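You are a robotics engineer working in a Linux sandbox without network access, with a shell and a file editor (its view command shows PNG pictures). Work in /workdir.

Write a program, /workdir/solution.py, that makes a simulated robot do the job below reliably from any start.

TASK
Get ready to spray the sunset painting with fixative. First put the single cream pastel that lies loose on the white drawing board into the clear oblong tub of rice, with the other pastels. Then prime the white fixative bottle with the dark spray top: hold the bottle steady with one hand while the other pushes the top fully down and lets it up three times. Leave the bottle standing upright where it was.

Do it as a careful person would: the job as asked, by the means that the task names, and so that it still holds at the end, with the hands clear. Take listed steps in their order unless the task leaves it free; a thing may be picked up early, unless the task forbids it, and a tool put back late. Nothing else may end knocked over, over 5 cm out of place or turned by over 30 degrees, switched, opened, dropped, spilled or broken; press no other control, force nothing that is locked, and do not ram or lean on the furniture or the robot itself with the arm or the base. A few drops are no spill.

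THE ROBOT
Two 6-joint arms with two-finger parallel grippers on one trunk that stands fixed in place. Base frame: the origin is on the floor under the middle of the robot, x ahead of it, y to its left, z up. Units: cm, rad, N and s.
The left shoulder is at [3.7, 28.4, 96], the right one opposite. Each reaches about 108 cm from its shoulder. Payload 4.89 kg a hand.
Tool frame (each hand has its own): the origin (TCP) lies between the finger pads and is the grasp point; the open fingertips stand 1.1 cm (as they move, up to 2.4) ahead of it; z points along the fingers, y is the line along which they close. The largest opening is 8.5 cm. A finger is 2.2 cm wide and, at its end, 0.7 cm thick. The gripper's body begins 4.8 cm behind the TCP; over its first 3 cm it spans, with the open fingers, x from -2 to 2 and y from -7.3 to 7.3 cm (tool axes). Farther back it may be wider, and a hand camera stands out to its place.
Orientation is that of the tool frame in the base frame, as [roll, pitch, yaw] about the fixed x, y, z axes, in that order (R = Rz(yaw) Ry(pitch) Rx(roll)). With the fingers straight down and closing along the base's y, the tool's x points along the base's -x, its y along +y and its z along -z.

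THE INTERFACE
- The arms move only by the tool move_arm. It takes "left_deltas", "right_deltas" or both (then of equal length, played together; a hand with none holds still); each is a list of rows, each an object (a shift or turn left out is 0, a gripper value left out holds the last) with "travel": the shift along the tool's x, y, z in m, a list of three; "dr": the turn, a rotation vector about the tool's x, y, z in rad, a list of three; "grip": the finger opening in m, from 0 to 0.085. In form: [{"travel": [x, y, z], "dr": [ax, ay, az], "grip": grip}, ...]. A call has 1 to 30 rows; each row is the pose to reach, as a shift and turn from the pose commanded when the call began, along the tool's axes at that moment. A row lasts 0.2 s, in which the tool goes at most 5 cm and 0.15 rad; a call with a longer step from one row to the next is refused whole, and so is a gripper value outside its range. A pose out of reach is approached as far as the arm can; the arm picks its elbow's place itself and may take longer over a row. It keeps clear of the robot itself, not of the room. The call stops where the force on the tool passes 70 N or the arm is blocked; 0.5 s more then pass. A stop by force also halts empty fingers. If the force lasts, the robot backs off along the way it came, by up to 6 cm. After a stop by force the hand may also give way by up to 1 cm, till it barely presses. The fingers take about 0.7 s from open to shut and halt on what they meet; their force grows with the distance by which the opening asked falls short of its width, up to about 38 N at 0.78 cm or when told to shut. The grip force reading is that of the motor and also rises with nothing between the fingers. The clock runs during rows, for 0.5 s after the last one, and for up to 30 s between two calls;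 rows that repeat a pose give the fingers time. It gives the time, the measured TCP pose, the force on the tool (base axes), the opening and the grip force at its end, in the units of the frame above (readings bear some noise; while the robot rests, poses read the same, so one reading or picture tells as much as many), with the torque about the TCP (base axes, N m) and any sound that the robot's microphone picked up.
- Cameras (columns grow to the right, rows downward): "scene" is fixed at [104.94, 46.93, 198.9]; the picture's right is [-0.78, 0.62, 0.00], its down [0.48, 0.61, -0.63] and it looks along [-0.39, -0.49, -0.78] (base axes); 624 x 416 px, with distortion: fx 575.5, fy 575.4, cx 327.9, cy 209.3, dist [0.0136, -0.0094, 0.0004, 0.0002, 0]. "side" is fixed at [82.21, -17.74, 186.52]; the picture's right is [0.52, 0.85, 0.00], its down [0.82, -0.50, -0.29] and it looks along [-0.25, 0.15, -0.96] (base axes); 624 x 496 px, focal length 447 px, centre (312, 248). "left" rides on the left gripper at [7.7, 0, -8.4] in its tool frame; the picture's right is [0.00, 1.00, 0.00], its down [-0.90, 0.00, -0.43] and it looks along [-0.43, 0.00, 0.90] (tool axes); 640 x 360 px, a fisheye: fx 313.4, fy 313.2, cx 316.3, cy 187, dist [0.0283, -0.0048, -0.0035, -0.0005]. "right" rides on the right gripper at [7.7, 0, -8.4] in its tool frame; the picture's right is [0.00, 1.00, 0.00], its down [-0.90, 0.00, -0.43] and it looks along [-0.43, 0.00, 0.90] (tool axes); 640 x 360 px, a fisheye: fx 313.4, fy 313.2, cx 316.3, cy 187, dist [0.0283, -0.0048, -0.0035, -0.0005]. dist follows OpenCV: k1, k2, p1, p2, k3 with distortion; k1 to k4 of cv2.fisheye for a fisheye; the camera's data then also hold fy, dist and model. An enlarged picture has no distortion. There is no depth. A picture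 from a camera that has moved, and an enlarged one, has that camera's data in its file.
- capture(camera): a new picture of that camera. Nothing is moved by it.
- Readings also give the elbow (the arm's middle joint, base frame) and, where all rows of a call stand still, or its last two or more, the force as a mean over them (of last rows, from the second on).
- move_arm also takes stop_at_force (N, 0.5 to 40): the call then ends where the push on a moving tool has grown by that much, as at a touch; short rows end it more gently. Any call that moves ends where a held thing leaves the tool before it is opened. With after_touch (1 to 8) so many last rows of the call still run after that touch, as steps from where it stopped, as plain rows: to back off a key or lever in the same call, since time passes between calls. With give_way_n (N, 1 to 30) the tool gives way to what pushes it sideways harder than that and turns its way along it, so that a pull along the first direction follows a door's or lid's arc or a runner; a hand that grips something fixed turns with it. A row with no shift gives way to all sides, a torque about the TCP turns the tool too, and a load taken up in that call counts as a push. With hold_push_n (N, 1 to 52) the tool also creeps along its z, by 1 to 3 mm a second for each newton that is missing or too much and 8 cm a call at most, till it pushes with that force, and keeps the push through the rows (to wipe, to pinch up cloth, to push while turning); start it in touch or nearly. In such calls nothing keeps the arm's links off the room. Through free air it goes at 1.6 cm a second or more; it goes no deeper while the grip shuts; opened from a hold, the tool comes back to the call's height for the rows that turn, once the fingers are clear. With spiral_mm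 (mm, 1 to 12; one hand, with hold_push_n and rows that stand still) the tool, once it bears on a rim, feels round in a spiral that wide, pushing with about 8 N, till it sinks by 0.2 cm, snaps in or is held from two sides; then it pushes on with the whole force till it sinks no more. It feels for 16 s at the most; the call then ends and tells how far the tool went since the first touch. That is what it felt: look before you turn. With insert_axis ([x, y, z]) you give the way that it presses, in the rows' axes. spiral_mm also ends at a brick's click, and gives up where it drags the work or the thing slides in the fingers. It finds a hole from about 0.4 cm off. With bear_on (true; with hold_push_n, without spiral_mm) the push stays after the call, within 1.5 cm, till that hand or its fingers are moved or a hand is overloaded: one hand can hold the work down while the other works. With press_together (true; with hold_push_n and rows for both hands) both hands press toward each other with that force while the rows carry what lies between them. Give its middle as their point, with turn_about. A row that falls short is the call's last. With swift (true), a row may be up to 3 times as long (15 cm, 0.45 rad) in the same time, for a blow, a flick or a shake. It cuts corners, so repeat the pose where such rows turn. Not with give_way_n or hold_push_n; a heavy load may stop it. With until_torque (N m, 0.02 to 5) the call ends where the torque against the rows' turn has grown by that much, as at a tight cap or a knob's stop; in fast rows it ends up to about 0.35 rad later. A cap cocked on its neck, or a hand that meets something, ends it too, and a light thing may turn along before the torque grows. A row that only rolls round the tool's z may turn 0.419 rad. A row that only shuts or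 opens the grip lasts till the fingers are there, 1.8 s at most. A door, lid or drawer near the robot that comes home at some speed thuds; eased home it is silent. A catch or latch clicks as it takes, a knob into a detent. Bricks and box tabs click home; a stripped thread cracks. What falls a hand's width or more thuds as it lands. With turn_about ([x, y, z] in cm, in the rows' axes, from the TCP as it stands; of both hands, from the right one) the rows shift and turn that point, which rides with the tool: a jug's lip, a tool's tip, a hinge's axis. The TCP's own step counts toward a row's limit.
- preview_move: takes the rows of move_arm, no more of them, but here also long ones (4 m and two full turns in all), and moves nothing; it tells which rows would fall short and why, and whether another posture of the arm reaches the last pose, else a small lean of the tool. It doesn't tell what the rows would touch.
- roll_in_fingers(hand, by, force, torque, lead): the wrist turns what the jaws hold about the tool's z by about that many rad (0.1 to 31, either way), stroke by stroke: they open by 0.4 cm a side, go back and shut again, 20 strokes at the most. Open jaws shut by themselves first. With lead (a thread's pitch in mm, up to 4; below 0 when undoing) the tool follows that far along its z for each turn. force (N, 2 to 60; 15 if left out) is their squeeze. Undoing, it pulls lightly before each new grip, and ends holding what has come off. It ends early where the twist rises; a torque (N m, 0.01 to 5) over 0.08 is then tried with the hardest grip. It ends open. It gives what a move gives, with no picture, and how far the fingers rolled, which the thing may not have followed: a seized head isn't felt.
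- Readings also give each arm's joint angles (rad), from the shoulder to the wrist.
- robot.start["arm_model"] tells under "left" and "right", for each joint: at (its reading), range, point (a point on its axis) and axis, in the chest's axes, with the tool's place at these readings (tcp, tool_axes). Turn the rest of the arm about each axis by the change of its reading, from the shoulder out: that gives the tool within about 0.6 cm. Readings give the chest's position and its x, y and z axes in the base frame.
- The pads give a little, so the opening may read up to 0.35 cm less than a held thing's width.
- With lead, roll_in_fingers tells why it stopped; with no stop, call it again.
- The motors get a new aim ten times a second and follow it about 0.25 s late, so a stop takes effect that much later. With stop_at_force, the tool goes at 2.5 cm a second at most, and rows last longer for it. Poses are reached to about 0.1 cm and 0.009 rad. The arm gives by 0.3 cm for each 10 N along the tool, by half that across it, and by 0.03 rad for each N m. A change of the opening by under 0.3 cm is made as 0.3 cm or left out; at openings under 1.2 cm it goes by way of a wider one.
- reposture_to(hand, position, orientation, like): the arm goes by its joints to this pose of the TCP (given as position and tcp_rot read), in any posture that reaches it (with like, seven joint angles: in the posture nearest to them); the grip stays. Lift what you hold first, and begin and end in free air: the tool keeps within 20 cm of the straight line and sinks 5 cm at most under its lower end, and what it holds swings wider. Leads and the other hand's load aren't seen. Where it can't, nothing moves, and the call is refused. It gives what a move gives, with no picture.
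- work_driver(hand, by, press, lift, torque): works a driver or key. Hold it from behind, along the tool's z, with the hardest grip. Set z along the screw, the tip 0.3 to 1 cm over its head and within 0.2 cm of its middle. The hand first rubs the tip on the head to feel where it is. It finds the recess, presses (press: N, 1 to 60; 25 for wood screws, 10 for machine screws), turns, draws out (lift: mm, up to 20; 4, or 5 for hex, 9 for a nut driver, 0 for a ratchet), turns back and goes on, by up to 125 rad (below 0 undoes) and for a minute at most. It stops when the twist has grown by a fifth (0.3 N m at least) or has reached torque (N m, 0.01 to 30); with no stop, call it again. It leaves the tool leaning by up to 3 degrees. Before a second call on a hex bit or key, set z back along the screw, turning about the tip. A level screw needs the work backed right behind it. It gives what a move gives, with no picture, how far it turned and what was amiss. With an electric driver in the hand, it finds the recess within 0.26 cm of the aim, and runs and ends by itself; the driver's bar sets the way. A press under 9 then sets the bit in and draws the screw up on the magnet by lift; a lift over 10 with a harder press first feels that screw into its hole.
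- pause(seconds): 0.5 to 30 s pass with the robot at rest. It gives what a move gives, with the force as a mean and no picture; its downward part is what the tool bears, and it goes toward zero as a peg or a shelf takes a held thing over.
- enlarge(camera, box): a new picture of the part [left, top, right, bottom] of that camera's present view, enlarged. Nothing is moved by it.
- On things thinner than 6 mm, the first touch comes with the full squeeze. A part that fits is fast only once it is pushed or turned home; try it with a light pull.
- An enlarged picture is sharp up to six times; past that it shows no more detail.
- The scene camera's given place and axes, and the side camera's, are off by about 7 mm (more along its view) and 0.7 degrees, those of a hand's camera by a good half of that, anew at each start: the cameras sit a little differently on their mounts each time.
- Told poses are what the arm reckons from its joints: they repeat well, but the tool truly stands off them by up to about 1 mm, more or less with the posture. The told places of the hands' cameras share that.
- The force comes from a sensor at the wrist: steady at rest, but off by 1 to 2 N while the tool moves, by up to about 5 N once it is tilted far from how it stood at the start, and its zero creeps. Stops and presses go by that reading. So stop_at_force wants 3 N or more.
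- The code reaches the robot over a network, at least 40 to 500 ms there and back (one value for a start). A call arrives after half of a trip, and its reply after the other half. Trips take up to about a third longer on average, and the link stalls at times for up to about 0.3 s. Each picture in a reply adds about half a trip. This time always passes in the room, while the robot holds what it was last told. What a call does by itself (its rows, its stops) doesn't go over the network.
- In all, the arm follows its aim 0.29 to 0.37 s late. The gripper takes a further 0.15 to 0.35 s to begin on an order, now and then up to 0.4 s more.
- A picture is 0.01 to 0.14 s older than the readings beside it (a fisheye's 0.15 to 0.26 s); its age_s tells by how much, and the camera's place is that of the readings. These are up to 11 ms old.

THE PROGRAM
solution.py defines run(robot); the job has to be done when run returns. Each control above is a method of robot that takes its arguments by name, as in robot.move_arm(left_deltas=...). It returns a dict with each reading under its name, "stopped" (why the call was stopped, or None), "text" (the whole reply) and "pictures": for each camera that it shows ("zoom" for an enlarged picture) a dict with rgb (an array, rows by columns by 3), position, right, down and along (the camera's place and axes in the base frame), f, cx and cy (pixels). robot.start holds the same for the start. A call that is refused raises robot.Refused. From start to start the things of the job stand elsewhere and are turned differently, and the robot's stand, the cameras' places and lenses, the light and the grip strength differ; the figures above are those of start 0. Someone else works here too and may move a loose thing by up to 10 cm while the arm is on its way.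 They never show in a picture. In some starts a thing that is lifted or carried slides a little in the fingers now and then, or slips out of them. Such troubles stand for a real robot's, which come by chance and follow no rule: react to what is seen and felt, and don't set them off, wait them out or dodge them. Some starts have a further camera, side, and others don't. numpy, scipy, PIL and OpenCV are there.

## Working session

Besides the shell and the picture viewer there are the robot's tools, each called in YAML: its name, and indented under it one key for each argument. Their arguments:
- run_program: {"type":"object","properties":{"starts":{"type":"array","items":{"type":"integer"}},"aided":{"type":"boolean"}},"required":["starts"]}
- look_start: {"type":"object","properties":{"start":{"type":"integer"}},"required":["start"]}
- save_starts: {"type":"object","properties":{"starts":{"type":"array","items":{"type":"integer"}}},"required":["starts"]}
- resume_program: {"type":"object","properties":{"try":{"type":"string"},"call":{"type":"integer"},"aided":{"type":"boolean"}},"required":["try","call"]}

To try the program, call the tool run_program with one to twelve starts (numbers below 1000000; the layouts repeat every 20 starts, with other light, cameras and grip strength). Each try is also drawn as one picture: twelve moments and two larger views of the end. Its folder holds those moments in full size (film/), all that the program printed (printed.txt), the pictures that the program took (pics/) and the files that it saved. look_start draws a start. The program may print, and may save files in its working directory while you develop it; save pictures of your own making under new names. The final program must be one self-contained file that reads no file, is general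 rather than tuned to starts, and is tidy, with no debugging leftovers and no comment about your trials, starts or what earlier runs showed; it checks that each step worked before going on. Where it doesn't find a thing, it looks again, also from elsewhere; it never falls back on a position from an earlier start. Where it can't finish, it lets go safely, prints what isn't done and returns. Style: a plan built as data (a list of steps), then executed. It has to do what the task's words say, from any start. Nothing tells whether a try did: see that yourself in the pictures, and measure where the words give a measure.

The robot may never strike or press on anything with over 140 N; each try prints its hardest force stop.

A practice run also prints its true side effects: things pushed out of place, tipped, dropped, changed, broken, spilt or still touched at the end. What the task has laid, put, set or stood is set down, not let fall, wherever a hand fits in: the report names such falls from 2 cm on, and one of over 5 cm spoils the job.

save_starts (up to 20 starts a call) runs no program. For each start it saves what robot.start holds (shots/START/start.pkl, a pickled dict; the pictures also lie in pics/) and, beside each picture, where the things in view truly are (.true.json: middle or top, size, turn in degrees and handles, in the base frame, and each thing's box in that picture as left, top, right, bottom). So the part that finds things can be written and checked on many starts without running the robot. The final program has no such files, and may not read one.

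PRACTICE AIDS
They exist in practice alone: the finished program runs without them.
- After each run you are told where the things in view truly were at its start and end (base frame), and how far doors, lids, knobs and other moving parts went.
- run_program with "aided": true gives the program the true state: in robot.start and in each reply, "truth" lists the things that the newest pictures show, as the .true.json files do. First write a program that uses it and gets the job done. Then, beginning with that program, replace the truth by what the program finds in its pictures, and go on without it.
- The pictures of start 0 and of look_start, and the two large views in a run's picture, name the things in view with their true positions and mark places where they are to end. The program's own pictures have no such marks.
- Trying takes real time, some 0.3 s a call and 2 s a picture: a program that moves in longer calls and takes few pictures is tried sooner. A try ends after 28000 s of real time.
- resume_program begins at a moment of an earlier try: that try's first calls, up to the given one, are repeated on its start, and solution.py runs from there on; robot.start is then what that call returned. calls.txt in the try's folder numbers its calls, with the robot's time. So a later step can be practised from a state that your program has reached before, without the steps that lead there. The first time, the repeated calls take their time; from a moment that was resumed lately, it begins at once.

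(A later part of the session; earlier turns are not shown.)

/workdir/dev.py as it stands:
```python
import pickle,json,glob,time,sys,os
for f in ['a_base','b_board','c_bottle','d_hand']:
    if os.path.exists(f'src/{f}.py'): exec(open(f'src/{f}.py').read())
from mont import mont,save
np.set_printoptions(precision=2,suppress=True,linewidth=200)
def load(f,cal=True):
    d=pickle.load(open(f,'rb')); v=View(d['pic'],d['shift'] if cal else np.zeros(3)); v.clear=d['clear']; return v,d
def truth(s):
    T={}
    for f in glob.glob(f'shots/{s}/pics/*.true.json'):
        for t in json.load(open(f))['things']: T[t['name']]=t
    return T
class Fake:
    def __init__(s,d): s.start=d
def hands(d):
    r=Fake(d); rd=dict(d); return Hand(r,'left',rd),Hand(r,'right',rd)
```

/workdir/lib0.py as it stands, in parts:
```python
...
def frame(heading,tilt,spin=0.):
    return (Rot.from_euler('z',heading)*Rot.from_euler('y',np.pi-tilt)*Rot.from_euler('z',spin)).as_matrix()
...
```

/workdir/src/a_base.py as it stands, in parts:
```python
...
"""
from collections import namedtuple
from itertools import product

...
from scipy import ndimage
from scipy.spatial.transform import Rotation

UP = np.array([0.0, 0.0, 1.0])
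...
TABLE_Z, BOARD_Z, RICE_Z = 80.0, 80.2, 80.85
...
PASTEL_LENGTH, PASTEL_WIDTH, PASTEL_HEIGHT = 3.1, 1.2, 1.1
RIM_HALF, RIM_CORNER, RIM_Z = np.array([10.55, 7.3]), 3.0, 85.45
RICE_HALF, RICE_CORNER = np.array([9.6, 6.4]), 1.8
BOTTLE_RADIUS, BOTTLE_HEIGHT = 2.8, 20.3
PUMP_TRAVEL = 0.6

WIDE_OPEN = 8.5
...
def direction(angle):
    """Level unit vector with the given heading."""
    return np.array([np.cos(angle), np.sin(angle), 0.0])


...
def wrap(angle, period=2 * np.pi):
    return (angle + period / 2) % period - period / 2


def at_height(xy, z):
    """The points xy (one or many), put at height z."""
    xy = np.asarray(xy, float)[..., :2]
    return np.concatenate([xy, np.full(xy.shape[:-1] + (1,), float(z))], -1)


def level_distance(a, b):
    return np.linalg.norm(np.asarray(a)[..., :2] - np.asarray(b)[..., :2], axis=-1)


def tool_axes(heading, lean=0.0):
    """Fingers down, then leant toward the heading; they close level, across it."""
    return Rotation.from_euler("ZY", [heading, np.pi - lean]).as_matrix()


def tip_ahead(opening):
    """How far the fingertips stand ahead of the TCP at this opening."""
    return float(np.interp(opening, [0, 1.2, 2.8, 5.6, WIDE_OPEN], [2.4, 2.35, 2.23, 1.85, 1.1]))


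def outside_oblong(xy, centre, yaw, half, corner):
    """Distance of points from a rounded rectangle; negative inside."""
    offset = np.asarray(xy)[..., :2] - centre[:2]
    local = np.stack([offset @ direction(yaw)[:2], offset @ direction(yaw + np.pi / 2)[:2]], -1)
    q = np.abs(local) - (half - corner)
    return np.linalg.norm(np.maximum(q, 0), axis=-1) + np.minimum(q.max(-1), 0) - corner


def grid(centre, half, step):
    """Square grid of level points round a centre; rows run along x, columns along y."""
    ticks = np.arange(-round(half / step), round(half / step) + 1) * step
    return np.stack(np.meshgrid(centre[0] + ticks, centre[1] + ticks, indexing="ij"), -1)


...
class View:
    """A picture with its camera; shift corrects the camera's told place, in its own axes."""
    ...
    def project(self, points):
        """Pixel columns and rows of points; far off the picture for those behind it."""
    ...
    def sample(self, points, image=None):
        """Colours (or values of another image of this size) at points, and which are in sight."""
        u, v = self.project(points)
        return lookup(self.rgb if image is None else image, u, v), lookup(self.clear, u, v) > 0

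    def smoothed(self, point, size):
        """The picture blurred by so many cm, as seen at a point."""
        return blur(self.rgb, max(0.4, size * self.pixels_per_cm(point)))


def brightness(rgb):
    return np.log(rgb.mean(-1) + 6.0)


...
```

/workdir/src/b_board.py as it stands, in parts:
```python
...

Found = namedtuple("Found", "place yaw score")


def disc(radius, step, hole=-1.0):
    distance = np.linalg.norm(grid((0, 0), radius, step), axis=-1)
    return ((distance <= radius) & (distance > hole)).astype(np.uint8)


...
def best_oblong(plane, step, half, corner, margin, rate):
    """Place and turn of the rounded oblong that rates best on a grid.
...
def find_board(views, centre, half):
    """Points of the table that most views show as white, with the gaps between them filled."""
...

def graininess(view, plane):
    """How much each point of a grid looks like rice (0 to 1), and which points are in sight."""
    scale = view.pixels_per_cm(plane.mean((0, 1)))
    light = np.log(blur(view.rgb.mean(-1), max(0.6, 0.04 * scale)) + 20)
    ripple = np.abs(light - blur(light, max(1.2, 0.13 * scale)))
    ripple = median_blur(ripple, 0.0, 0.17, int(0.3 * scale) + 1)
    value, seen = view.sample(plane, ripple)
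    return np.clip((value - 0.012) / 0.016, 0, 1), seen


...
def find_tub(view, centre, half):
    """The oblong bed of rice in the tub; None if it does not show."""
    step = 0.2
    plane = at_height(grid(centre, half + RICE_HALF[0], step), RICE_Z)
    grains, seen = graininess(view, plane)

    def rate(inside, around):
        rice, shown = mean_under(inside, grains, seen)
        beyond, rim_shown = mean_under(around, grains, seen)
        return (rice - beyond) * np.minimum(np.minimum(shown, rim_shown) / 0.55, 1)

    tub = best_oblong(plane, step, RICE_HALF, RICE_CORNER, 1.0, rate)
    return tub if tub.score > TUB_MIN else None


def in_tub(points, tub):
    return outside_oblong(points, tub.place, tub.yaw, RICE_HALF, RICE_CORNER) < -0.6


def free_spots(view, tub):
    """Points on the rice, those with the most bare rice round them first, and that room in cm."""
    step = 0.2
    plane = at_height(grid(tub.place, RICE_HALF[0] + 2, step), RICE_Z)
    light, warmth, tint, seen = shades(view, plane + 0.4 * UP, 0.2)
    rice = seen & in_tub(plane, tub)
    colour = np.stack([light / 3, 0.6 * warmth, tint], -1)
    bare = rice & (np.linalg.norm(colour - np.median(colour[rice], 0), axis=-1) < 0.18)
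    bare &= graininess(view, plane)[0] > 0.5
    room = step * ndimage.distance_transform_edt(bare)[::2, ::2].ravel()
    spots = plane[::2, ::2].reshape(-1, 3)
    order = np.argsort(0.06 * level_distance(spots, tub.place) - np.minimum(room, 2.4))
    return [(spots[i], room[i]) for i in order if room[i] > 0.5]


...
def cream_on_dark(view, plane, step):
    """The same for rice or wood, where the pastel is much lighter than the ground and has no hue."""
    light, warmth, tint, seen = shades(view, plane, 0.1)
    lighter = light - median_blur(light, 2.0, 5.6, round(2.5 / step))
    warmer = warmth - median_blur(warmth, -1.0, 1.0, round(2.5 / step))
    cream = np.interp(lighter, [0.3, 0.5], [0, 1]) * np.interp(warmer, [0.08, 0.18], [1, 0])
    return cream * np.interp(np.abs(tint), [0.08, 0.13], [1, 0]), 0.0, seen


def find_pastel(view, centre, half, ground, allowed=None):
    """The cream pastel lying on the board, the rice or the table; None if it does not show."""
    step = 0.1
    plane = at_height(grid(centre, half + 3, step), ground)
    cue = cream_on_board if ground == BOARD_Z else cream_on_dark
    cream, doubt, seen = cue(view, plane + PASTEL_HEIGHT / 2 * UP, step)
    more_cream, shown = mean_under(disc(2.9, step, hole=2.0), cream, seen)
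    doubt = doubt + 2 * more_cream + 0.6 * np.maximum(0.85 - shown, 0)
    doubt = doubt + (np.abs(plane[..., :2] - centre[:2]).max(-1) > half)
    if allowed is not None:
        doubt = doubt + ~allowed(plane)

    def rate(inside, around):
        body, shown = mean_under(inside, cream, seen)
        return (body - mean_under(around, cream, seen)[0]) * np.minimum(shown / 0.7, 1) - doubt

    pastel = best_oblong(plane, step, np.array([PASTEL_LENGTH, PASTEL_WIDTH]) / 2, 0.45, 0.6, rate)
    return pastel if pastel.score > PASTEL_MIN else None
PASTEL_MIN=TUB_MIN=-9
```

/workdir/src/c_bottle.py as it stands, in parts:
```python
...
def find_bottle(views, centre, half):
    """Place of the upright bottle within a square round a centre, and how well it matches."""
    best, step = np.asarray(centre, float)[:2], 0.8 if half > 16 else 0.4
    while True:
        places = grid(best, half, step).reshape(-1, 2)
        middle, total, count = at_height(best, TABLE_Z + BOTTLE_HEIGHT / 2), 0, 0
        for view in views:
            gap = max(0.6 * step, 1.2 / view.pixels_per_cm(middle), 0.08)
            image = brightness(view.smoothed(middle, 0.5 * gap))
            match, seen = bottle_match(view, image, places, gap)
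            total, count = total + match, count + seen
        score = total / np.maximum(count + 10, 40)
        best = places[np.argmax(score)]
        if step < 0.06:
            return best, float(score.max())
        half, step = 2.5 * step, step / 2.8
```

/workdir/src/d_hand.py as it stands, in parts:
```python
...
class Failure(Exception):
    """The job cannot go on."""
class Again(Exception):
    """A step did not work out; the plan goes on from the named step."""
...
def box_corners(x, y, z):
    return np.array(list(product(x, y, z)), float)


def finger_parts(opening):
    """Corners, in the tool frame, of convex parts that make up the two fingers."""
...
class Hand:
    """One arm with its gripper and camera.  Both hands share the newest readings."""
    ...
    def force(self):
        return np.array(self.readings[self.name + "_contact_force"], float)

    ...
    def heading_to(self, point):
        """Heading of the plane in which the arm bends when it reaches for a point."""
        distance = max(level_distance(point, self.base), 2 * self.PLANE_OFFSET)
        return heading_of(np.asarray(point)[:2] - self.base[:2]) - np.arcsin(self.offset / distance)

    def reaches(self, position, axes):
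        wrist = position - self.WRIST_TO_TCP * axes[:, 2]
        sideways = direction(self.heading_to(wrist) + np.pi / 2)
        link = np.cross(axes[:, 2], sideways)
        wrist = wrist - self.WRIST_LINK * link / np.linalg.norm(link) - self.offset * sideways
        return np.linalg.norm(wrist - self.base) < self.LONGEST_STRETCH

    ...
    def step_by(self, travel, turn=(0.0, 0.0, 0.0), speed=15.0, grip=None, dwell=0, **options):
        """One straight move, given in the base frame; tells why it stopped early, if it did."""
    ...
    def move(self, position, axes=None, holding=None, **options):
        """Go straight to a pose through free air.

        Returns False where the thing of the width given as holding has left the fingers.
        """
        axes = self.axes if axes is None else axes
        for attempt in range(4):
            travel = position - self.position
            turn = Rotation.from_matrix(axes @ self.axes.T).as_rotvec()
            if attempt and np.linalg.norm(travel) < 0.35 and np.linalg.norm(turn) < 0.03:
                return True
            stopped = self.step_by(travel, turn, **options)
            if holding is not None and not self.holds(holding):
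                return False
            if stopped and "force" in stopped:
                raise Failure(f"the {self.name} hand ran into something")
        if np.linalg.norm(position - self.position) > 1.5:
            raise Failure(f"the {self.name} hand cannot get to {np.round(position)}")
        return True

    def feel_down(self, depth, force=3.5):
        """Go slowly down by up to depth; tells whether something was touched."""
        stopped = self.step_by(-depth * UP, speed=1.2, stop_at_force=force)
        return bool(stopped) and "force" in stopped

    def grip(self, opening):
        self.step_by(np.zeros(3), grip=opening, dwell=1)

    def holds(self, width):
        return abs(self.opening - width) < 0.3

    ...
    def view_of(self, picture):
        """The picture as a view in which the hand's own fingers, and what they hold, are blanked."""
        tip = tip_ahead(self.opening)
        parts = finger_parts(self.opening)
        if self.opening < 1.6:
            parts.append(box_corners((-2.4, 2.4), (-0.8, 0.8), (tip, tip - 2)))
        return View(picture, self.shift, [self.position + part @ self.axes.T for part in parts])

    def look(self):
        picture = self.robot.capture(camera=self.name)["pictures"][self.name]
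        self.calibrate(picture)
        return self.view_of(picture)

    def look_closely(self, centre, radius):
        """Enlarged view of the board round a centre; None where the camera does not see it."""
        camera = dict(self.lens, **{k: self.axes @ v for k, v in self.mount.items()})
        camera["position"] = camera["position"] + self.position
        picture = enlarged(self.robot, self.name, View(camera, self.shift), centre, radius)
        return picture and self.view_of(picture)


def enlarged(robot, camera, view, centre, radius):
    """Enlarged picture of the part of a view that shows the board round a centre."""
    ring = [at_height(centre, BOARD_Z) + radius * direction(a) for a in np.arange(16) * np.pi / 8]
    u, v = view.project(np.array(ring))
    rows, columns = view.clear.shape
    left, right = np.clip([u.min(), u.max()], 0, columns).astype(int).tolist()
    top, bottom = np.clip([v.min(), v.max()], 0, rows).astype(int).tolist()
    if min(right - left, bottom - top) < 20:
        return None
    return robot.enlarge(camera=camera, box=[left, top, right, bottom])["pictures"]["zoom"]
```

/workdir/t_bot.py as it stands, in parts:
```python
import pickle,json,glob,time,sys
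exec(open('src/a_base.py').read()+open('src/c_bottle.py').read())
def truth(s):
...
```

```bash
cd /workdir && python - <<'E'
s=open('src/b_board.py').read()
s=s.replace('''    """The oblong bed of rice in the tub; None if it does not show."""''','''    """Best fit of the tub's oblong bed of rice; it scores over TUB_SCORE where it really shows."""''')
s=s.replace('''    tub = best_oblong(plane, step, RICE_HALF, RICE_CORNER, 1.0, rate)
    return tub if tub.score > TUB_MIN else None
''','''    return best_oblong(plane, step, RICE_HALF, RICE_CORNER, 1.0, rate)
''')
s=s.replace("PASTEL_MIN=TUB_MIN=-9\n","").replace("PASTEL_MIN","PASTEL_SCORE")
s=s.replace("[0.08, 0.13], [1, 0]), 0.0, seen","[0.08, 0.13], [1, 0]), 0.12, seen")
s=s.replace('''    """Points on the rice, those with the most bare rice round them first, and that room in cm."""''','''    """Points on the rice, those with the most bare rice round them first."""''')
s=s.replace("return [(spots[i], room[i]) for i in order if room[i] > 0.5]","return spots[order[room[order] > 0.5]]")
s=s.replace('''Found = namedtuple("Found", "place yaw score")
''','''Found = namedtuple("Found", "place yaw score")

# Least scores at which a fit is taken for the thing.
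TUB_SCORE, PASTEL_SCORE, BOTTLE_SCORE = 0.55, 0.55, 0.42
''')
s=s.replace('''def graininess(''','''def board_distance(points, board):
    return KDTree(board).query(points[..., :2])[0]


def graininess(''')
open('src/b_board.py','w').write(s)
s=open('src/a_base.py').read()
s=s.replace("from collections import namedtuple\nfrom itertools import product","from collections import Counter, namedtuple\nfrom functools import partial\nfrom itertools import combinations, product")
s=s.replace("from scipy.spatial.transform","from scipy.spatial import KDTree\nfrom scipy.spatial.transform")
s=s.replace('''def at_height(''','''def turn_between(axes, other):
    """Rotation vector, in the base frame, that takes one orientation to another."""
    return Rotation.from_matrix(other @ axes.T).as_rotvec()


def at_height(''')
s=s.replace("PUMP_TRAVEL = 0.6\n","TOP_Z, PUMP_TRAVEL = TABLE_Z + BOTTLE_HEIGHT, 0.6\n")
open('src/a_base.py','w').write(s)
s=open('src/c_bottle.py').read()
s=s.replace("            return best, float(score.max())","            return Found(at_height(best, TABLE_Z), 0.0, float(score.max()))")
s=s.replace('''    """Place of the upright bottle within a square round a centre, and how well it matches."""''','''    """Best fit of the upright bottle within a square round a centre."""''')
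s+='''

def bare_table(view, board, near):
    """Points of the bare table top beside the board, the nearest to a given point first."""
    plane = at_height(grid(near, 45, 1.0), TABLE_Z)
    light, seen = view.sample(plane, brightness(view.smoothed(near, 0.4)))
    beside = seen & (np.abs(board_distance(plane, board) - 11) < 4.5)
    order = np.argsort(level_distance(plane[beside], near))
    wood = seen & (light < np.median(light[beside][order[:250]]) + 0.55)
    bare = ndimage.binary_erosion(wood, disc(BOTTLE_RADIUS + 2, 1.0))
    return plane[beside][order][bare[beside][order]]
'''
open('src/c_bottle.py','w').write(s)
s=open('src/d_hand.py').read()
s=s.replace("turn = Rotation.from_matrix(axes @ self.axes.T).as_rotvec()","turn = turn_between(self.axes, axes)")
a=s.index("    def feel_down"); b=s.index("    def grip(")
s=s[:a]+'''    def feel(self, travel, speed=1.2, force=3.5):
        """Go slowly by travel; tells whether a touch ended the move."""
        stopped = self.step_by(travel, speed=speed, stop_at_force=force)
        return bool(stopped) and "force" in stopped

'''+s[b:]
a=s.index("        picture = enlarged(")
s=s[:a]+'''        ring = [at_height(centre, BOARD_Z) + radius * direction(a) for a in np.arange(16) * np.pi / 8]
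        u, v = View(camera, self.shift).project(np.array(ring))
        rows, columns = self.lens["rgb"].shape[:2]
        left, right = np.clip([u.min(), u.max()], 0, columns).astype(int).tolist()
        top, bottom = np.clip([v.min(), v.max()], 0, rows).astype(int).tolist()
        if min(right - left, bottom - top) < 20:
            return self.look()
        reply = self.robot.enlarge(camera=self.name, box=[left, top, right, bottom])
        return self.view_of(reply["pictures"]["zoom"])
'''
s=s.replace('''"""Enlarged view of the board round a centre; None where the camera does not see it."""''','''"""Enlarged view of the board round a centre."""''')
open('src/d_hand.py','w').write(s)
E
cat > src/e_poses.py <<'E'


# ---------------------------------------------------------------- choosing poses

# Where the TCP is when the fingertips touch the ground, how the tool stands, how far the
# fingers are open before or after, and how wide the pastel is between them.
Pinch = namedtuple("Pinch", "position heading lean opening width")

HOVER = 8.0          # how far back along the fingers the hand waits and looks
ROOM = 0.9           # wanted gap between the hand and the tub
MOST_TURN = 2.3      # of the hand about the vertical, from straight along the arm


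def hand_outline(opening):
    """Points all over the fingers, the palm, the camera and the wrist, in the tool frame."""
    parts = finger_parts(opening) + [box_corners((-3.8, 3.8), (-4.0, 4.0), (-7.8, -17.0)),
                                     box_corners((4.0, 10.2), (-3.0, 3.0), (-7.0, -13.0)),
                                     box_corners((-6.0, 6.0), (-6.0, 6.0), (-17.0, -30.0))]
    return np.concatenate([np.linspace(a, b, 9) for part in parts for a, b in combinations(part, 2)])


def clearance(points, tub, bottle):
    """Least gap from points to the tub's wall and to a wide berth round the bottle."""
    wall = np.hypot(outside_oblong(points, tub.place, tub.yaw, RIM_HALF, RIM_CORNER),
                    np.maximum(points[:, 2] - RIM_Z, 0))
    berth = np.hypot(np.maximum(level_distance(points, bottle) - BOTTLE_RADIUS, 0),
                     np.maximum(points[:, 2] - TOP_Z, 0)) - 1.5
    return min(wall.min(), berth.min())


def pinch_at(point, heading, lean, opening, width):
    """The pinch that has the lowest part of the pads on both sides of a point on the ground."""
    tip, slope = tip_ahead(opening), np.sin(lean)
    pads = tool_axes(heading, lean) @ (1.4 * slope, 0.0, tip)
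    height = point[2] + tip * np.cos(lean) + 1.1 * abs(slope)
    return Pinch(at_height(point - pads, height), heading, lean, opening, width)


def axes_of(pinch):
    return tool_axes(pinch.heading, pinch.lean)


def over_rim(pinch):
    """Place straight above a pinch at which the fingertips pass over the tub's rim."""
    return at_height(pinch.position, pinch_at(RIM_Z * UP, *pinch[1:]).position[2] + 1.0)


def can_do(hand, pinch):
    axes = axes_of(pinch)
    places = pinch.position, over_rim(pinch), pinch.position - HOVER * axes[:, 2]
    return (abs(wrap(pinch.heading - hand.heading_to(pinch.position))) < MOST_TURN
            and all(hand.reaches(place, axes) for place in places))


def choose_grasp(hand, pastel, tub, bottle):
    """The plainest pinch on the pastel that keeps clear: by its sides, skewed, leant or by its ends."""
    ways = [(np.radians(flip + skew), PASTEL_WIDTH, abs(skew) / 45)
            for flip in (0, 180) for skew in (0, 15, -15, 30, -30)]
    ways += [(np.radians(turn), PASTEL_LENGTH, 0.8) for turn in (90, -90)]
    options = []
    for turn, width, awkwardness in ways:
        opening = PASTEL_WIDTH + (PASTEL_LENGTH - PASTEL_WIDTH) * abs(np.sin(turn)) + 1.4
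        outline = hand_outline(opening)
        for lean in np.radians([0, 12, -12, 24, -24]):
            pinch = pinch_at(pastel.place, pastel.yaw + turn, lean, opening, width)
            if not can_do(hand, pinch):
                continue
            axes = axes_of(pinch)
            gap = min(clearance(pinch.position + (outline - (0, 0, back)) @ axes.T, tub, bottle)
                      for back in (0, 3))
            cost = (awkwardness + 1.3 * abs(lean) + 4 * max(ROOM - gap, 0)
                    + 0.2 * np.linalg.norm(turn_between(hand.axes, axes)))
            if gap > 0.2:
                options.append((cost, pinch))
    if not options:
        raise Failure("the right hand cannot get at the pastel")
    return min(options, key=lambda option: option[0])[1]


def choose_laying(hand, grasp, spots, tub, bottle):
    """The pinch that lays the pastel on the best spot where the hand keeps clear of the wall."""
    opening = grasp.width + 0.8
    outline = hand_outline(opening)
    turns = sorted(np.radians(np.arange(-165, 181, 15)), key=abs)
    for tilt, spot, turn in product((0.0, 0.35), spots, turns):
        pinch = pinch_at(spot, grasp.heading + turn, grasp.lean + tilt, opening, grasp.width)
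        if can_do(hand, pinch):
            if clearance(pinch.position + outline @ axes_of(pinch).T, tub, bottle) > ROOM:
                return pinch
    raise Failure("the right hand reaches no free spot in the tub")


def pushing_pose(hand, bottle, height):
    """Pose of the shut hand with its fingertips so far above the spray top."""
    axes = tool_axes(hand.heading_to(bottle), np.radians(18))
    return at_height(bottle, TOP_Z + height) - tip_ahead(0) * axes[:, 2], axes


def can_push(hand, bottle, margin):
    outward = direction(hand.heading_to(bottle))
    return hand.reaches(*pushing_pose(hand, bottle + margin * outward, 3.0))
E
cat > src/f_job.py <<'E'


# ---------------------------------------------------------------- the job

WORKSPACE = (75.0, 0.0), 60.0    # middle and half side of the square ahead of the robot
# Shifts (ahead, left) and turns of the hand for looking again from elsewhere.
VIEWPOINTS = [(0, 0, 0.0), (-8, 9, 0.5), (-8, -9, -0.5), (4, 6, -0.9), (-16, 0, 0.0)]
HOLD_Z = TABLE_Z + 9.0           # where the left hand holds the bottle
HOLD_LEAN = np.radians(60)


class Job:
    """What is known of the things, and the steps that the plan is made of."""

    def __init__(self, robot):
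        self.robot = robot
        readings = dict(robot.start)
        self.left, self.right = (Hand(robot, name, readings) for name in ("left", "right"))
        self.board = self.tub = self.spots = self.pastel = self.grasp = None
        self.bottle = self.home = self.table_view = self.heading = None
        self.pastel_held = self.pastel_laid = self.bottle_held = self.bottle_moved = False
        self.strokes = 0

    # -- looking round

    def survey(self):
        """Find the board and, roughly, the bottle."""
        hands = {hand.name: hand for hand in (self.left, self.right)}
        pictures = self.robot.start["pictures"]
        for ahead, aside, turn in VIEWPOINTS:
            if ahead or aside:
                for hand in hands.values():
                    hand.move(hand.rest[0] + (8 + ahead, aside, 0), tool_axes(turn, 0.3))
                pictures = {name: self.robot.capture(camera=name)["pictures"][name] for name in pictures}
            views = [hands[name].view_of(picture) if name in hands else View(picture)
                     for name, picture in pictures.items()]
            self.board = find_board(views, *WORKSPACE)
            fits = [fit for fit in (find_bottle([view], *WORKSPACE) for view in views)
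                    if fit.score > BOTTLE_SCORE]
            if fits and np.sum(level_distance(self.board, self.right.base) < 88) > 100:
                support = [sum(other.score for other in fits if level_distance(fit.place, other.place) < 5)
                           + fit.score for fit in fits]
                self.bottle = fits[np.argmax(support)].place
                return
        raise Failure("the drawing board or the bottle is nowhere to be seen")

    def check_camera(self):
        """Show the right camera its fingertips against the light room, to learn its true place."""
        right = self.right
        for turn, lean in ((0.0, 0.9), (-0.4, 1.1), (0.4, 0.5)):
            if right.calibrations:
                return
            right.move(right.rest[0] + (14, 0, 0), tool_axes(turn, lean))
            right.look()

    @staticmethod
    def look_down(hand, centre, back, height, viewpoint=VIEWPOINTS[0]):
        """Bring the open hand over the table so that its camera looks down at a centre."""
        ahead, aside, turn = viewpoint
        if hand.position[2] < RIM_Z + 4:
            hand.move(at_height(hand.position, RIM_Z + 5), speed=8)
        heading = hand.heading_to(centre)
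        axes = tool_axes(heading + turn)
        place = at_height(centre, height) - back * direction(heading + turn)
        place += ahead * direction(heading) + aside * direction(heading + np.pi / 2)
        while not hand.reaches(place, axes) and level_distance(place, hand.base) > 45:
            place -= direction(heading)
        hand.move(place, axes, grip=WIDE_OPEN)

    # -- the pastel

    def see_tub(self, view, centre, half):
        """Note the tub and its free spots, if it shows in a view."""
        tub = find_tub(view, centre, half)
        if tub.score > TUB_SCORE:
            self.tub, self.spots = tub, free_spots(view, tub)
        return tub.score > TUB_SCORE

    def see_pastel(self, view, centre, half):
        """Note the pastel, if it shows in a view: in the tub, on the board or beside the board."""
        def outside_tub(points):
            return outside_oblong(points, self.tub.place, self.tub.yaw, RICE_HALF, RICE_CORNER) > 0.6

        grounds = [(BOARD_Z, outside_tub),
                   (TABLE_Z, lambda p: (np.abs(board_distance(p, self.board) - 6.5) < 6) & outside_tub(p))]
        if self.pastel_laid:
            grounds.insert(0, (RICE_Z, lambda p: in_tub(p, self.tub)))
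        for ground, allowed in grounds:
            pastel = find_pastel(view, centre, half, ground, allowed)
            if pastel:
                self.pastel = pastel
                return True
        return False

    def find_things(self):
        """Look down on the board for the tub and the pastel."""
        right = self.right
        if self.pastel is None:
            centre = self.board[level_distance(self.board, right.base) < 88].mean(0)
        else:
            centre = (self.pastel.place[:2] + self.tub.place[:2]) / 2
        tub_seen = False
        for viewpoint in VIEWPOINTS:
            self.look_down(right, centre, 8, 114, viewpoint)
            middle = (right.position + 8 * direction(right.heading_to(centre)))[:2]
            view = right.look_closely(middle, 25)
            if not tub_seen and self.see_tub(view, middle, 25):
                tub_seen = self.see_tub(right.look_closely(self.tub.place, 15), self.tub.place, 3)
            if tub_seen and self.see_pastel(view, middle, 26):
                return
        if not (tub_seen and self.pastel_laid):
            raise Failure("the " + ("pastel" if tub_seen else "tub") + " is nowhere to be seen")
        print("The pastel left the fingers in the tub and shows nowhere else; going on.")
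        self.pastel = self.pastel._replace(place=self.tub.place)

    def aim_at_pastel(self):
        """Hover over the pastel and look again until the hand stands right for it."""
        right = self.right
        if self.pastel.place[2] == RICE_Z:
            raise Again(PARK, "the pastel lies in the tub")
        self.pastel_laid = False
        for attempt in range(5):
            self.grasp = choose_grasp(right, self.pastel, self.tub, self.bottle)
            axes = axes_of(self.grasp)
            hover = self.grasp.position - HOVER * axes[:, 2]
            settled = (np.linalg.norm(hover - right.position) < 1.2
                       and np.linalg.norm(turn_between(right.axes, axes)) < 0.15)
            right.move(hover, axes, grip=self.grasp.opening)
            if attempt and settled:
                return
            place = self.pastel.place
            pastel = find_pastel(right.look_closely(place, 7), place, 4, place[2])
            if pastel is None:
                break
            self.pastel = pastel
        raise Again(FIND, "the pastel is not where it was seen")

    def pick_pastel(self):
        right, grasp = self.right, self.grasp
        touched = (right.feel(grasp.position + 1.2 * UP - right.position, speed=2.5, force=5)
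                   or right.feel(-2.0 * UP))
        if not touched or abs(right.position[2] - grasp.position[2]) > 0.45:
            raise Again(FIND, "the fingers did not come down on the board beside the pastel")
        right.step_by((0.16 + tip_ahead(grasp.width) - tip_ahead(grasp.opening)) * UP)
        right.grip(grasp.width - 0.65)
        if not right.holds(grasp.width - 0.05):
            right.grip(grasp.opening)
            raise Again(FIND, "the fingers did not shut on the pastel")
        self.pastel_held = True
        self.carry_pastel(at_height(right.position, over_rim(grasp)[2]))

    def carry_pastel(self, position, axes=None):
        self.right.move(position, axes, holding=self.grasp.width - 0.05, speed=8)
        self.check_pastel_held()

    def check_pastel_held(self):
        if not self.right.holds(self.grasp.width - 0.05):
            self.leave_pastel()
            raise Again(FIND, "the pastel slipped out of the fingers")

    def leave_pastel(self):
        """Note that the pastel has left the fingers where they are now."""
        self.pastel = self.pastel._replace(place=self.right.tip)
        self.pastel_held = False
        self.pastel_laid = outside_oblong(self.right.tip, self.tub.place, self.tub.yaw, RIM_HALF, RIM_CORNER) < 3

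    def bring_pastel(self):
        """Carry the pastel over a free spot, and make sure that the tub is still there."""
        right = self.right
        for rise in (0, 0, 7, 0, 14, 0):
            laying = choose_laying(right, self.grasp, self.spots, self.tub, self.bottle)
            self.carry_pastel(over_rim(laying) + rise * (UP - direction(laying.heading)), axes_of(laying))
            view = right.look_closely(self.tub.place, 15 + rise)
            tub = find_tub(view, self.tub.place, 13)
            same = level_distance(tub.place, self.tub.place) < 0.9 and abs(wrap(tub.yaw - self.tub.yaw, np.pi)) < 0.12
            if same and tub.score > TUB_SCORE - 0.15:
                self.carry_pastel(over_rim(laying))
                return laying
            self.see_tub(view, tub.place, 2)
        raise Failure("the tub is not where it was seen")

    def lay_pastel(self):
        """Lower the pastel until it touches the rice, and let it go."""
        right = self.right
        laying = self.bring_pastel()
        touched = right.feel(laying.position + 1.6 * UP - right.position, speed=2.5, force=5)
        self.check_pastel_held()
        touched = touched or right.feel(-2.2 * UP)
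        self.check_pastel_held()
        if not touched or right.position[2] - laying.position[2] > 1.3:
            self.spots = self.spots[level_distance(self.spots, right.tip) > 2]
            self.carry_pastel(over_rim(laying))
            raise Again(LAY, "the pastel did not come down on the rice")
        right.grip(laying.opening)
        self.leave_pastel()
        right.move(over_rim(laying), speed=6)

    def check_pastel(self):
        right, place = self.right, self.pastel.place
        self.look_down(right, self.tub.place, 2, 100)
        view = right.look_closely(self.tub.place, 14)
        if not find_pastel(view, place, 6, RICE_Z, lambda points: in_tub(points, self.tub)):
            raise Again(FIND, "the pastel does not show in the tub")

    def park_right(self):
        self.right.move(at_height(self.right.position, max(self.right.position[2], TOP_Z + 4)))
        self.right.move(*self.right.rest, grip=0)

    # -- the bottle

    def locate_bottle(self):
        """Look down on the bottle and the table round it."""
        left = self.left
        for viewpoint in VIEWPOINTS:
            self.look_down(left, self.bottle, 17, 116, viewpoint)
            self.table_view = left.look()
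            fit = find_bottle([self.table_view], self.bottle, 15 if viewpoint is VIEWPOINTS[0] else 40)
            if fit.score > BOTTLE_SCORE:
                self.bottle = fit.place
                self.heading = left.heading_to(self.bottle)
                left.move(*self.holding_pose(17, 19))
                return
        raise Failure("no upright bottle is to be seen")

    def holding_pose(self, back, above=0.0):
        """Pose of the left hand so far short of, and above, its hold on the bottle."""
        place = at_height(self.bottle - back * direction(self.heading), HOLD_Z + above)
        return place, tool_axes(self.heading, HOLD_LEAN)

    def see_bottle(self):
        """Look for the bottle from where the left hand is; gives how far it is from its noted place."""
        view = self.left.look()
        fit = find_bottle([view], self.bottle, 2)
        wider = find_bottle([view], self.bottle, 13)
        if wider.score > fit.score + 0.05:
            fit = wider
        if fit.score < BOTTLE_SCORE - 0.12:
            self.back_off()
            raise Again(LOCATE, "the bottle is not where it was seen")
        change, self.bottle = level_distance(fit.place, self.bottle), fit.place
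        return change

    def back_off(self):
        """Draw the open left hand straight back from the bottle, then up."""
        left, ahead = self.left, direction(self.heading)
        left.move(left.position - max(12 - (self.bottle - left.position) @ ahead, 0) * ahead, speed=8)
        left.move(at_height(left.position - 6 * ahead, HOLD_Z + 19))

    def approach_bottle(self):
        """Bring the open fingers round the bottle, looking again on the way."""
        left, ahead = self.left, direction(self.heading)
        for attempt in range(10):
            offset = self.bottle - left.position
            back, aside = offset @ ahead, abs(np.cross(ahead, offset)[2])
            if abs(back - 0.3) < 0.8 and aside < 0.4 and attempt:
                return
            if left.position[2] > HOLD_Z + 8 or back > 19:
                left.move(*self.holding_pose(17, 6), speed=10)
            elif back < 6 and aside > 1.3:
                left.move(left.position - (8 - back) * ahead, speed=6)
            elif back > 10 or aside > 1.3:
                left.move(*self.holding_pose(8), speed=10)
            else:
                left.move(*self.holding_pose(0.3), speed=8)
            self.see_bottle()
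        raise Failure("the left hand does not get round the bottle")

    def hold_bottle(self):
        left = self.left
        if self.bottle_held:
            return
        self.approach_bottle()
        if not self.bottle_moved:
            self.home = self.bottle
        left.grip(2 * BOTTLE_RADIUS - 1.0)
        if not left.holds(2 * BOTTLE_RADIUS - 0.05):
            left.grip(WIDE_OPEN)
            self.back_off()
            raise Again(LOCATE, "the fingers did not shut on the bottle")
        self.bottle_held = True

    def release_bottle(self):
        self.left.step_by(np.zeros(3), grip=2 * BOTTLE_RADIUS + 0.6, dwell=3)
        self.left.grip(WIDE_OPEN)
        self.bottle_held = False

    def stand_bottle_at(self, goal):
        """Carry the held bottle just above the table, set it down, open the hand and look."""
        left, width = self.left, 2 * BOTTLE_RADIUS - 0.05
        in_hand = at_height(self.bottle - left.position, 0)
        self.bottle_moved = True
        if (left.move(left.position + 1.0 * UP, holding=width, speed=4)
                and left.move(at_height(goal - in_hand, left.position[2]), holding=width, speed=6)):
            if not left.feel(-2.0 * UP) and left.holds(width):
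                left.move(left.position + 2.0 * UP, speed=4)
                self.bottle = at_height(left.position + in_hand, TABLE_Z)
                raise Failure("there is no table under the bottle")
        self.bottle = at_height(left.position + in_hand, TABLE_Z)
        self.release_bottle()
        self.see_bottle()

    def bring_bottle(self):
        """Hold the bottle where the right hand reaches its top."""
        for attempt in range(5):
            self.hold_bottle()
            if self.strokes == 3 or can_push(self.right, self.bottle, 0.5):
                return
            places = bare_table(self.table_view, self.board, self.bottle)
            goal = next((place for place in places if can_push(self.right, place, 2.0)), None)
            if goal is None:
                raise Failure("there is no room for the bottle where both hands reach it")
            self.stand_bottle_at(goal)
        raise Failure("the bottle does not get within reach of the right hand")

    def aim_at_top(self):
        """Bring the shut right fingertips over the spray top."""
        right = self.right
        position, axes = pushing_pose(right, self.bottle, 3.0)
        right.move(position - 4 * axes[:, 2], axes, grip=0)
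        fit = find_bottle([right.look()], self.bottle, 1.5)
        if fit.score > BOTTLE_SCORE - 0.2:
            self.bottle = fit.place

    def push_top(self, stroke):
        """Push the top down until it goes no further, and let it up."""
        right, step = self.right, 0.4
        if self.strokes >= stroke:
            return
        if not self.left.holds(2 * BOTTLE_RADIUS - 0.05):
            self.park_right()
            self.release_bottle()
            raise Again(BRING, "the bottle is no longer in the left hand")
        right.move(*pushing_pose(right, self.bottle, 1.2), speed=6)
        unloaded = right.force[2]
        touched = right.feel(-2.0 * UP)
        first, pushed, bottomed = right.tip[2], 0.0, False
        while touched and not bottomed and pushed < 5 and right.tip[2] > TOP_Z - 1.2:
            before = right.tip[2]
            right.step_by(-step * UP, speed=2, dwell=1)
            pushed += step
            firm = first - right.tip[2] > 0.7 * PUMP_TRAVEL or right.force[2] - unloaded > 48
            bottomed = firm and before - right.tip[2] < 0.06
        last = right.tip[2]
        right.step_by((pushed + 1.2) * UP, speed=5, dwell=2)
        if not (bottomed and TOP_Z - 1.2 < last < TOP_Z + 0.15):
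            raise Again(AIM, "the spray top did not go all the way down")
        self.strokes += 1

    def return_bottle(self):
        """Leave the bottle where it first stood."""
        for attempt in range(5):
            if level_distance(self.bottle, self.home) < 1.2:
                if self.bottle_held:
                    self.release_bottle()
                return
            self.hold_bottle()
            self.stand_bottle_at(self.home)
        raise Failure("the bottle does not get back to its place")

    def check_bottle(self):
        self.left.move(self.left.position - 11 * direction(self.heading), speed=8)
        self.see_bottle()
        if level_distance(self.bottle, self.home) > 2.0 and self.bottle_moved:
            raise Again(RETURN, "the bottle is not at its place")

    def park_left(self):
        if self.left.position[2] < HOLD_Z + 8:
            self.back_off()
        self.left.move(*self.left.rest)

    # -- giving up

    def let_go(self):
        """Set down whatever is held, and take the hands away."""
        def set_down(hand, opening):
            hand.feel(-max(hand.tip[2] - TABLE_Z, 0) * UP if hand is self.right else -2.0 * UP, speed=2.5)
            hand.grip(opening)

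        actions = [self.park_right, self.park_left]
        if self.pastel_held:
            actions.insert(0, partial(set_down, self.right, self.grasp.opening))
        if self.bottle_held:
            actions.insert(-1, partial(set_down, self.left, WIDE_OPEN))
        for action in actions:
            try:
                action()
            except (Failure, self.robot.Refused) as trouble:
                print(f"While letting go: {trouble}.")


# ---------------------------------------------------------------- the plan

Step = namedtuple("Step", "name action")

FIND, LAY, PARK = "find the pastel and the tub", "lay the pastel in the tub", "take the right hand away"
LOCATE, BRING = "find the bottle", "hold the bottle where both hands reach it"
AIM, RETURN = "aim at the spray top", "stand the bottle where it was"

PLAN = [
    Step("survey the table", Job.survey),
    Step("check the right camera", Job.check_camera),
    Step(FIND, Job.find_things),
    Step("aim at the pastel", Job.aim_at_pastel),
    Step("pick up the pastel", Job.pick_pastel),
    Step(LAY, Job.lay_pastel),
    Step("see that the pastel lies in the tub", Job.check_pastel),
    Step(PARK, Job.park_right),
    Step(LOCATE, Job.locate_bottle),
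    Step(BRING, Job.bring_bottle),
    Step(AIM, Job.aim_at_top),
    Step("push the top the first time", partial(Job.push_top, stroke=1)),
    Step("push the top the second time", partial(Job.push_top, stroke=2)),
    Step("push the top the third time", partial(Job.push_top, stroke=3)),
    Step("take the right hand off the top", Job.park_right),
    Step(RETURN, Job.return_bottle),
    Step("see that the bottle stands upright", Job.check_bottle),
    Step("take the left hand away", Job.park_left),
]
MOST_SETBACKS = 6    # for each step that the plan goes back to


def run(robot):
    job, names = Job(robot), [step.name for step in PLAN]
    index, setbacks = 0, Counter()
    try:
        while index < len(PLAN):
            try:
                PLAN[index].action(job)
                index += 1
            except Again as again:
                setbacks[again.step] += 1
                if setbacks[again.step] > MOST_SETBACKS:
                    raise Failure(str(again)) from again
                print(f"Because {again}, next: {again.step}.")
                index = names.index(again.step)
    except (Failure, robot.Refused) as trouble:
        print(f"Stopped, because {trouble}. Not done: {'; '.join(names[index:])}.")
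        job.let_go()
    else:
        print("Done: the pastel lies in the tub, and the primed bottle stands where it was.")
E
cat > src/z_spy.py <<'E'


# ---- development only
import pickle, time as _time
_log = open('log.txt', 'w', buffering=1)
np.set_printoptions(precision=2, suppress=True, linewidth=200)
def _w(*a): print(*a, file=_log)
class Spy:
    def __init__(s, r):
        s._r = r; s.start = r.start; s.Refused = r.Refused; s.n = 0; s.truth = {t['name']: t for t in r.start.get('truth', [])}
    def __getattr__(s, n):
        f = getattr(s._r, n)
        def g(**k):
            o = f(**k); s.n += 1
            for t in o.get('truth', []) or []: s.truth[t['name']] = t
            if n == 'move_arm':
                h = 'left' if 'left_deltas' in k else 'right'
                extra = [f'{a}:{o[a]}' for a in o if not a.startswith(('left_', 'right_', 'chest', 'left j', 'right j', 'stopped')) and a not in ('t', 'text', 'pictures', 'truth')]
                _w('     ', s.n, o['t'], h[0], o[h + '_position'], o[h + '_contact_force'], o[h + '_grip_width'], o[h + '_grip_force'], (o['stopped'] or '')[:150], *extra)
            else: _w('     ', s.n, n, k)
            return o
        return g
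_spy = None
def _trace(name, thing=None):
    f = globals()[name]
    def g(*a, **k):
        t = _time.process_time(); o = f(*a, **k); s = o
        if isinstance(o, np.ndarray) and o.ndim > 1: s = f'{len(o)} first {o[:1]}'
        if isinstance(o, Found):
            s = f'{o.place} {np.degrees(o.yaw):.0f} ({o.score:.2f})'
            if thing in _spy.truth: T = _spy.truth[thing]; s += f' err {o.place[:2] - T["centre"][:2]} {np.degrees(wrap(o.yaw - np.radians(T["yaw"]), np.pi)):.0f}'
        if isinstance(o, Pinch): s = f'{o.position} h {np.degrees(o.heading):.0f} lean {np.degrees(o.lean):.0f} open {o.opening:.1f} w {o.width}'
        _w('   ', name, s, f'[{_time.process_time() - t:.1f}s]'); return o
    globals()[name] = g
for _n in [('find_tub', 'rice tub'), ('find_pastel', 'cream pastel'), ('find_bottle', 'fixative bottle'), ('camera_shift',), ('choose_grasp',), ('choose_laying',), ('free_spots',), ('bare_table',), ('find_board',)]: _trace(*_n)
_view_of = Hand.view_of
def _keep(self, picture):
    v = _view_of(self, picture)
    pickle.dump(dict(pic=picture, truth=dict(_spy.truth), shift=self.shift, tcp=self.position, axes=self.axes, opening=self.opening, clear=v.clear), open(f'v{_spy.n:03d}{self.name[0]}.pkl', 'wb')); return v
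Hand.view_of = _keep
def _step(step):
    def g(job):
        _w('##', step.name)
        try: step.action(job)
        except Exception as e: _w('!!', type(e).__name__, e); raise
    return Step(step.name, g)
PLAN = [_step(s) for s in PLAN]
_run = run
def run(robot):
    global _spy
    _spy = Spy(robot); pickle.dump(robot.start, open('start.pkl', 'wb')); _run(_spy)
E
cat > build.sh <<'E'
#!/bin/sh
cat src/a_base.py src/b_board.py src/c_bottle.py src/d_hand.py src/e_poses.py src/f_job.py > solution.py
[ "$1" = dev ] && cat src/z_spy.py >> solution.py
python -c "import ast;ast.parse(open('solution.py').read())" && wc -l solution.py
E
chmod +x build.sh; sed -i "s/'d_hand'\]/'d_hand','e_poses','f_job']/" dev.py
cat > t5.py <<'E'
from dev import *
files=[(s,f'shots/{s}/start.pkl') for s in range(20)]
for s,f in files:
    d=pickle.load(open(f,'rb')); T=truth(s); d['pictures'].pop('side',None); t=time.time(); j=Job(Fake(d)); j.survey()
    c=j.board[level_distance(j.board,j.right.base)<88].mean(0); P,U,B=(np.array(T[n]['centre']) for n in('cream pastel','rice tub','fixative bottle'))
    h=j.right.heading_to(c); M=np.array([direction(h)[:2],direction(h+np.pi/2)[:2]])
    tub=Found(at_height(U,RICE_Z),np.radians(T['rice tub']['yaw']),1); pas=Found(at_height(P,BOARD_Z),np.radians(T['cream pastel']['yaw']),1)
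    j.right.readings['right_tcp_rot']=Rotation.from_matrix(tool_axes(h)).as_euler('xyz'); t1=time.time()
    g=choose_grasp(j.right,pas,tub,B); gap=clearance(g.position+hand_outline(g.opening)@axes_of(g).T,tub,B)
    print(s,'B err',(j.bottle-B)[:2],'z',P[2],U[2],B[2],'P',M@(P[:2]-c),'U',M@(U[:2]-c),f'grasp skew {np.degrees(wrap(g.heading-pas.yaw,np.pi)):.0f} turn {np.degrees(wrap(g.heading-h)):.0f} lean {np.degrees(g.lean):.0f} gap {gap:.1f}','push',can_push(j.right,B,.5),round(level_distance(B,j.right.base)),f'{t1-t:.1f} {time.time()-t1:.1f}')
E
python t5.py
```

```text
0 B err [-0.3 -0.6] z 80.7 82.8 89.0 P [-3.11 14.03] U [-1.43 -3.21] grasp skew 0 turn -4 lean 0 gap 1.1 push True 79 1.1 0.1
1 B err [0.17 0.43] z 80.7 82.8 89.0 P [-8.87  1.89] U [ 0.54 -8.52] grasp skew 30 turn -73 lean 24 gap 1.0 push True 85 1.0 0.1
2 B err [-0.61 -0.65] z 80.7 82.8 89.0 P [ 0.05 17.6 ] U [ 3.88 -1.44] grasp skew 0 turn -28 lean 0 gap 7.2 push False 110 1.1 0.1
3 B err [ 0.2  -0.65] z 80.7 82.8 89.0 P [-12.94   7.59] U [ 1.3  -3.16] grasp skew 0 turn 58 lean 0 gap 3.7 push False 116 1.0 0.1
4 B err [-0.92  0.35] z 80.7 82.8 89.0 P [-10.13   8.16] U [-0.57 -2.64] grasp skew 0 turn -57 lean 0 gap 4.1 push False 97 1.1 0.1
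5 B err [-0.9  -1.15] z 80.7 82.8 89.0 P [-11.44   4.23] U [ 1.06 -4.1 ] grasp skew 0 turn -8 lean 0 gap 1.1 push False 102 1.0 0.1
6 B err [ 0.33 -0.58] z 80.7 82.8 89.0 P [-8.41  8.81] U [ 1.59 -4.29] grasp skew 0 turn 61 lean 0 gap 1.0 push True 87 1.1 0.1
7 B err [-0.1   0.22] z 80.7 82.8 89.0 P [-0.56 15.32] U [ 1.97 -3.84] grasp skew 0 turn 61 lean 0 gap 4.4 push False 109 1.0 0.1
8 B err [-0.65  0.07] z 80.7 82.8 89.0 P [ 1.26 13.74] U [-4.37  0.91] grasp skew -90 turn 46 lean 0 gap 1.4 push True 82 1.1 0.1
9 B err [-0.49 -0.02] z 80.7 82.8 89.0 P [-1.09  9.41] U [ 8.13 -2.32] grasp skew 0 turn -59 lean 0 gap 4.7 push True 88 1.1 0.1
10 B err [ 0.72 -1.09] z 80.7 82.8 89.0 P [-7.75  6.97] U [ 4.54 -1.25] grasp skew -90 turn -26 lean 0 gap 1.1 push False 110 1.1 0.1
11 B err [ 0.35 -0.46] z 80.7 82.8 89.0 P [-5.06 11.31] U [ 0.48 -0.7 ] grasp skew 0 turn 75 lean -12 gap 1.2 push True 84 1.1 0.1
12 B err [ 0.18 -0.34] z 80.7 82.8 89.0 P [-6.41 13.5 ] U [ 5.28 -2.13] grasp skew 0 turn 77 lean 0 gap 4.5 push True 87 1.1 0.1
13 B err [-0.    0.94] z 80.7 82.8 89.0 P [-0.85 12.72] U [ 5.6 -1.2] grasp skew 0 turn -65 lean 0 gap 2.1 push False 105 1.0 0.1
14 B err [-0.83  0.03] z 80.7 82.8 89.0 P [ 0.78 10.84] U [ 6.46 -1.45] grasp skew 0 turn 3 lean 0 gap 1.3 push False 117 1.1 0.1
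15 B err [0.56 0.35] z 80.7 82.8 89.0 P [-3.84  8.77] U [ 2.87 -3.07] grasp skew 0 turn 56 lean 0 gap 1.3 push False 108 1.2 0.1
16 B err [-0.23 -1.31] z 80.7 82.8 89.0 P [-9.2   6.15] U [ 3.68 -4.17] grasp skew 0 turn 54 lean 0 gap 3.6 push False 117 1.2 0.1
17 B err [-0.06 -0.11] z 80.7 82.8 89.0 P [-3.81  8.96] U [ 5.47 -2.99] grasp skew 0 turn 58 lean 0 gap 2.6 push True 87 1.3 0.1
18 B err [-0.33 -0.06] z 80.7 82.8 89.0 P [-8.62  1.91] U [ 9.13 -2.15] grasp skew 0 turn 18 lean 0 gap 3.0 push False 108 1.3 0.1
19 B err [ 0.15 -0.9 ] z 80.7 82.8 89.0 P [-11.61   9.04] U [ 3.95 -1.49] grasp skew 0 turn 80 lean 0 gap 4.5 push False 104 1.3 0.1
```

```bash
cd /workdir && ./build.sh dev
```

```text
1170 solution.py
```

run_program:
  starts: [21,28,23]
  aided: true

```text
start 21: the program ran to its end; ended at 201 s after 101 calls; force stops 0; side effects: none; picture: runs/005_start21/film.png
truly, at the start (base frame, cm): cream pastel middle [71.9, -18.6, 80.7], turned -96.0 degrees; rice tub middle [82.5, -27.8, 82.8], turned -41.0 degrees; fixative bottle middle [70.1, 13.1, 89.0], turned -139.0 degrees; fixative pump middle [70.1, 13.1, 99.6], slid to -0.0 (shut 0.0, open 0.6)
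truly, at the end (base frame, cm): cream pastel middle [80.1, -21.8, 81.4], turned 99.0 degrees; rice tub middle [82.5, -27.8, 82.8], turned -41.0 degrees; fixative bottle middle [70.1, 13.1, 89.0], turned -139.0 degrees; fixative pump middle [70.1, 13.1, 99.6], slid to -0.0 (shut 0.0, open 0.6)
truly, parts that move: fixative pump slides from 0 (shut) to 6 (open) mm: -0 at the start, -0 to 6 on the way, -0 at the end
Because the pastel is not where it was seen, next: find the pastel and the tub.
Because the pastel is not where it was seen, next: find the pastel and the tub.
Done: the pastel lies in the tub, and the primed bottle stands where it was.

start 28: the program ran to its end; ended at 139 s after 78 calls; force stops 0; side effects: none; picture: runs/005_start28/film.png
truly, at the start (base frame, cm): cream pastel middle [84.5, -9.2, 80.7], turned 140.0 degrees; rice tub middle [79.8, -22.4, 82.8], turned -67.0 degrees; fixative bottle middle [67.5, 12.8, 89.0], turned 26.0 degrees; fixative pump middle [67.5, 12.8, 99.6], slid to -0.0 (shut 0.0, open 0.6)
truly, at the end (base frame, cm): cream pastel middle [80.4, -20.7, 81.9], turned 141.0 degrees; rice tub middle [79.9, -22.4, 82.8], turned -67.0 degrees; fixative bottle middle [67.5, 12.8, 89.0], turned 28.0 degrees; fixative pump middle [67.5, 12.8, 99.6], slid to -0.0 (shut 0.0, open 0.6)
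truly, parts that move: fixative pump slides from 0 (shut) to 6 (open) mm: -0 at the start, -0 to 6 on the way, -0 at the end
Done: the pastel lies in the tub, and the primed bottle stands where it was.

start 23: the program ran to its end; ended at 145 s after 92 calls; force stops 0; side effects: none; picture: runs/005_start23/film.png
truly, at the start (base frame, cm): cream pastel middle [65.6, -10.1, 80.7], turned 68.0 degrees; rice tub middle [81.5, -18.2, 82.8], turned 36.0 degrees; fixative bottle middle [89.3, 38.6, 89.0], turned 55.0 degrees; fixative pump middle [89.3, 38.6, 99.6], slid to -0.0 (shut 0.0, open 0.6)
truly, at the end (base frame, cm): cream pastel middle [79.6, -18.2, 81.4], turned 66.0 degrees; rice tub middle [81.5, -18.2, 82.8], turned 36.0 degrees; fixative bottle middle [89.6, 38.8, 89.0], turned 53.0 degrees; fixative pump middle [89.6, 38.8, 99.6], slid to -0.0 (shut 0.0, open 0.6)
truly, parts that move: fixative pump slides from 0 (shut) to 6 (open) mm: -0 at the start, -0 to 6 on the way, -0 at the end
Done: the pastel lies in the tub, and the primed bottle stands where it was.
```

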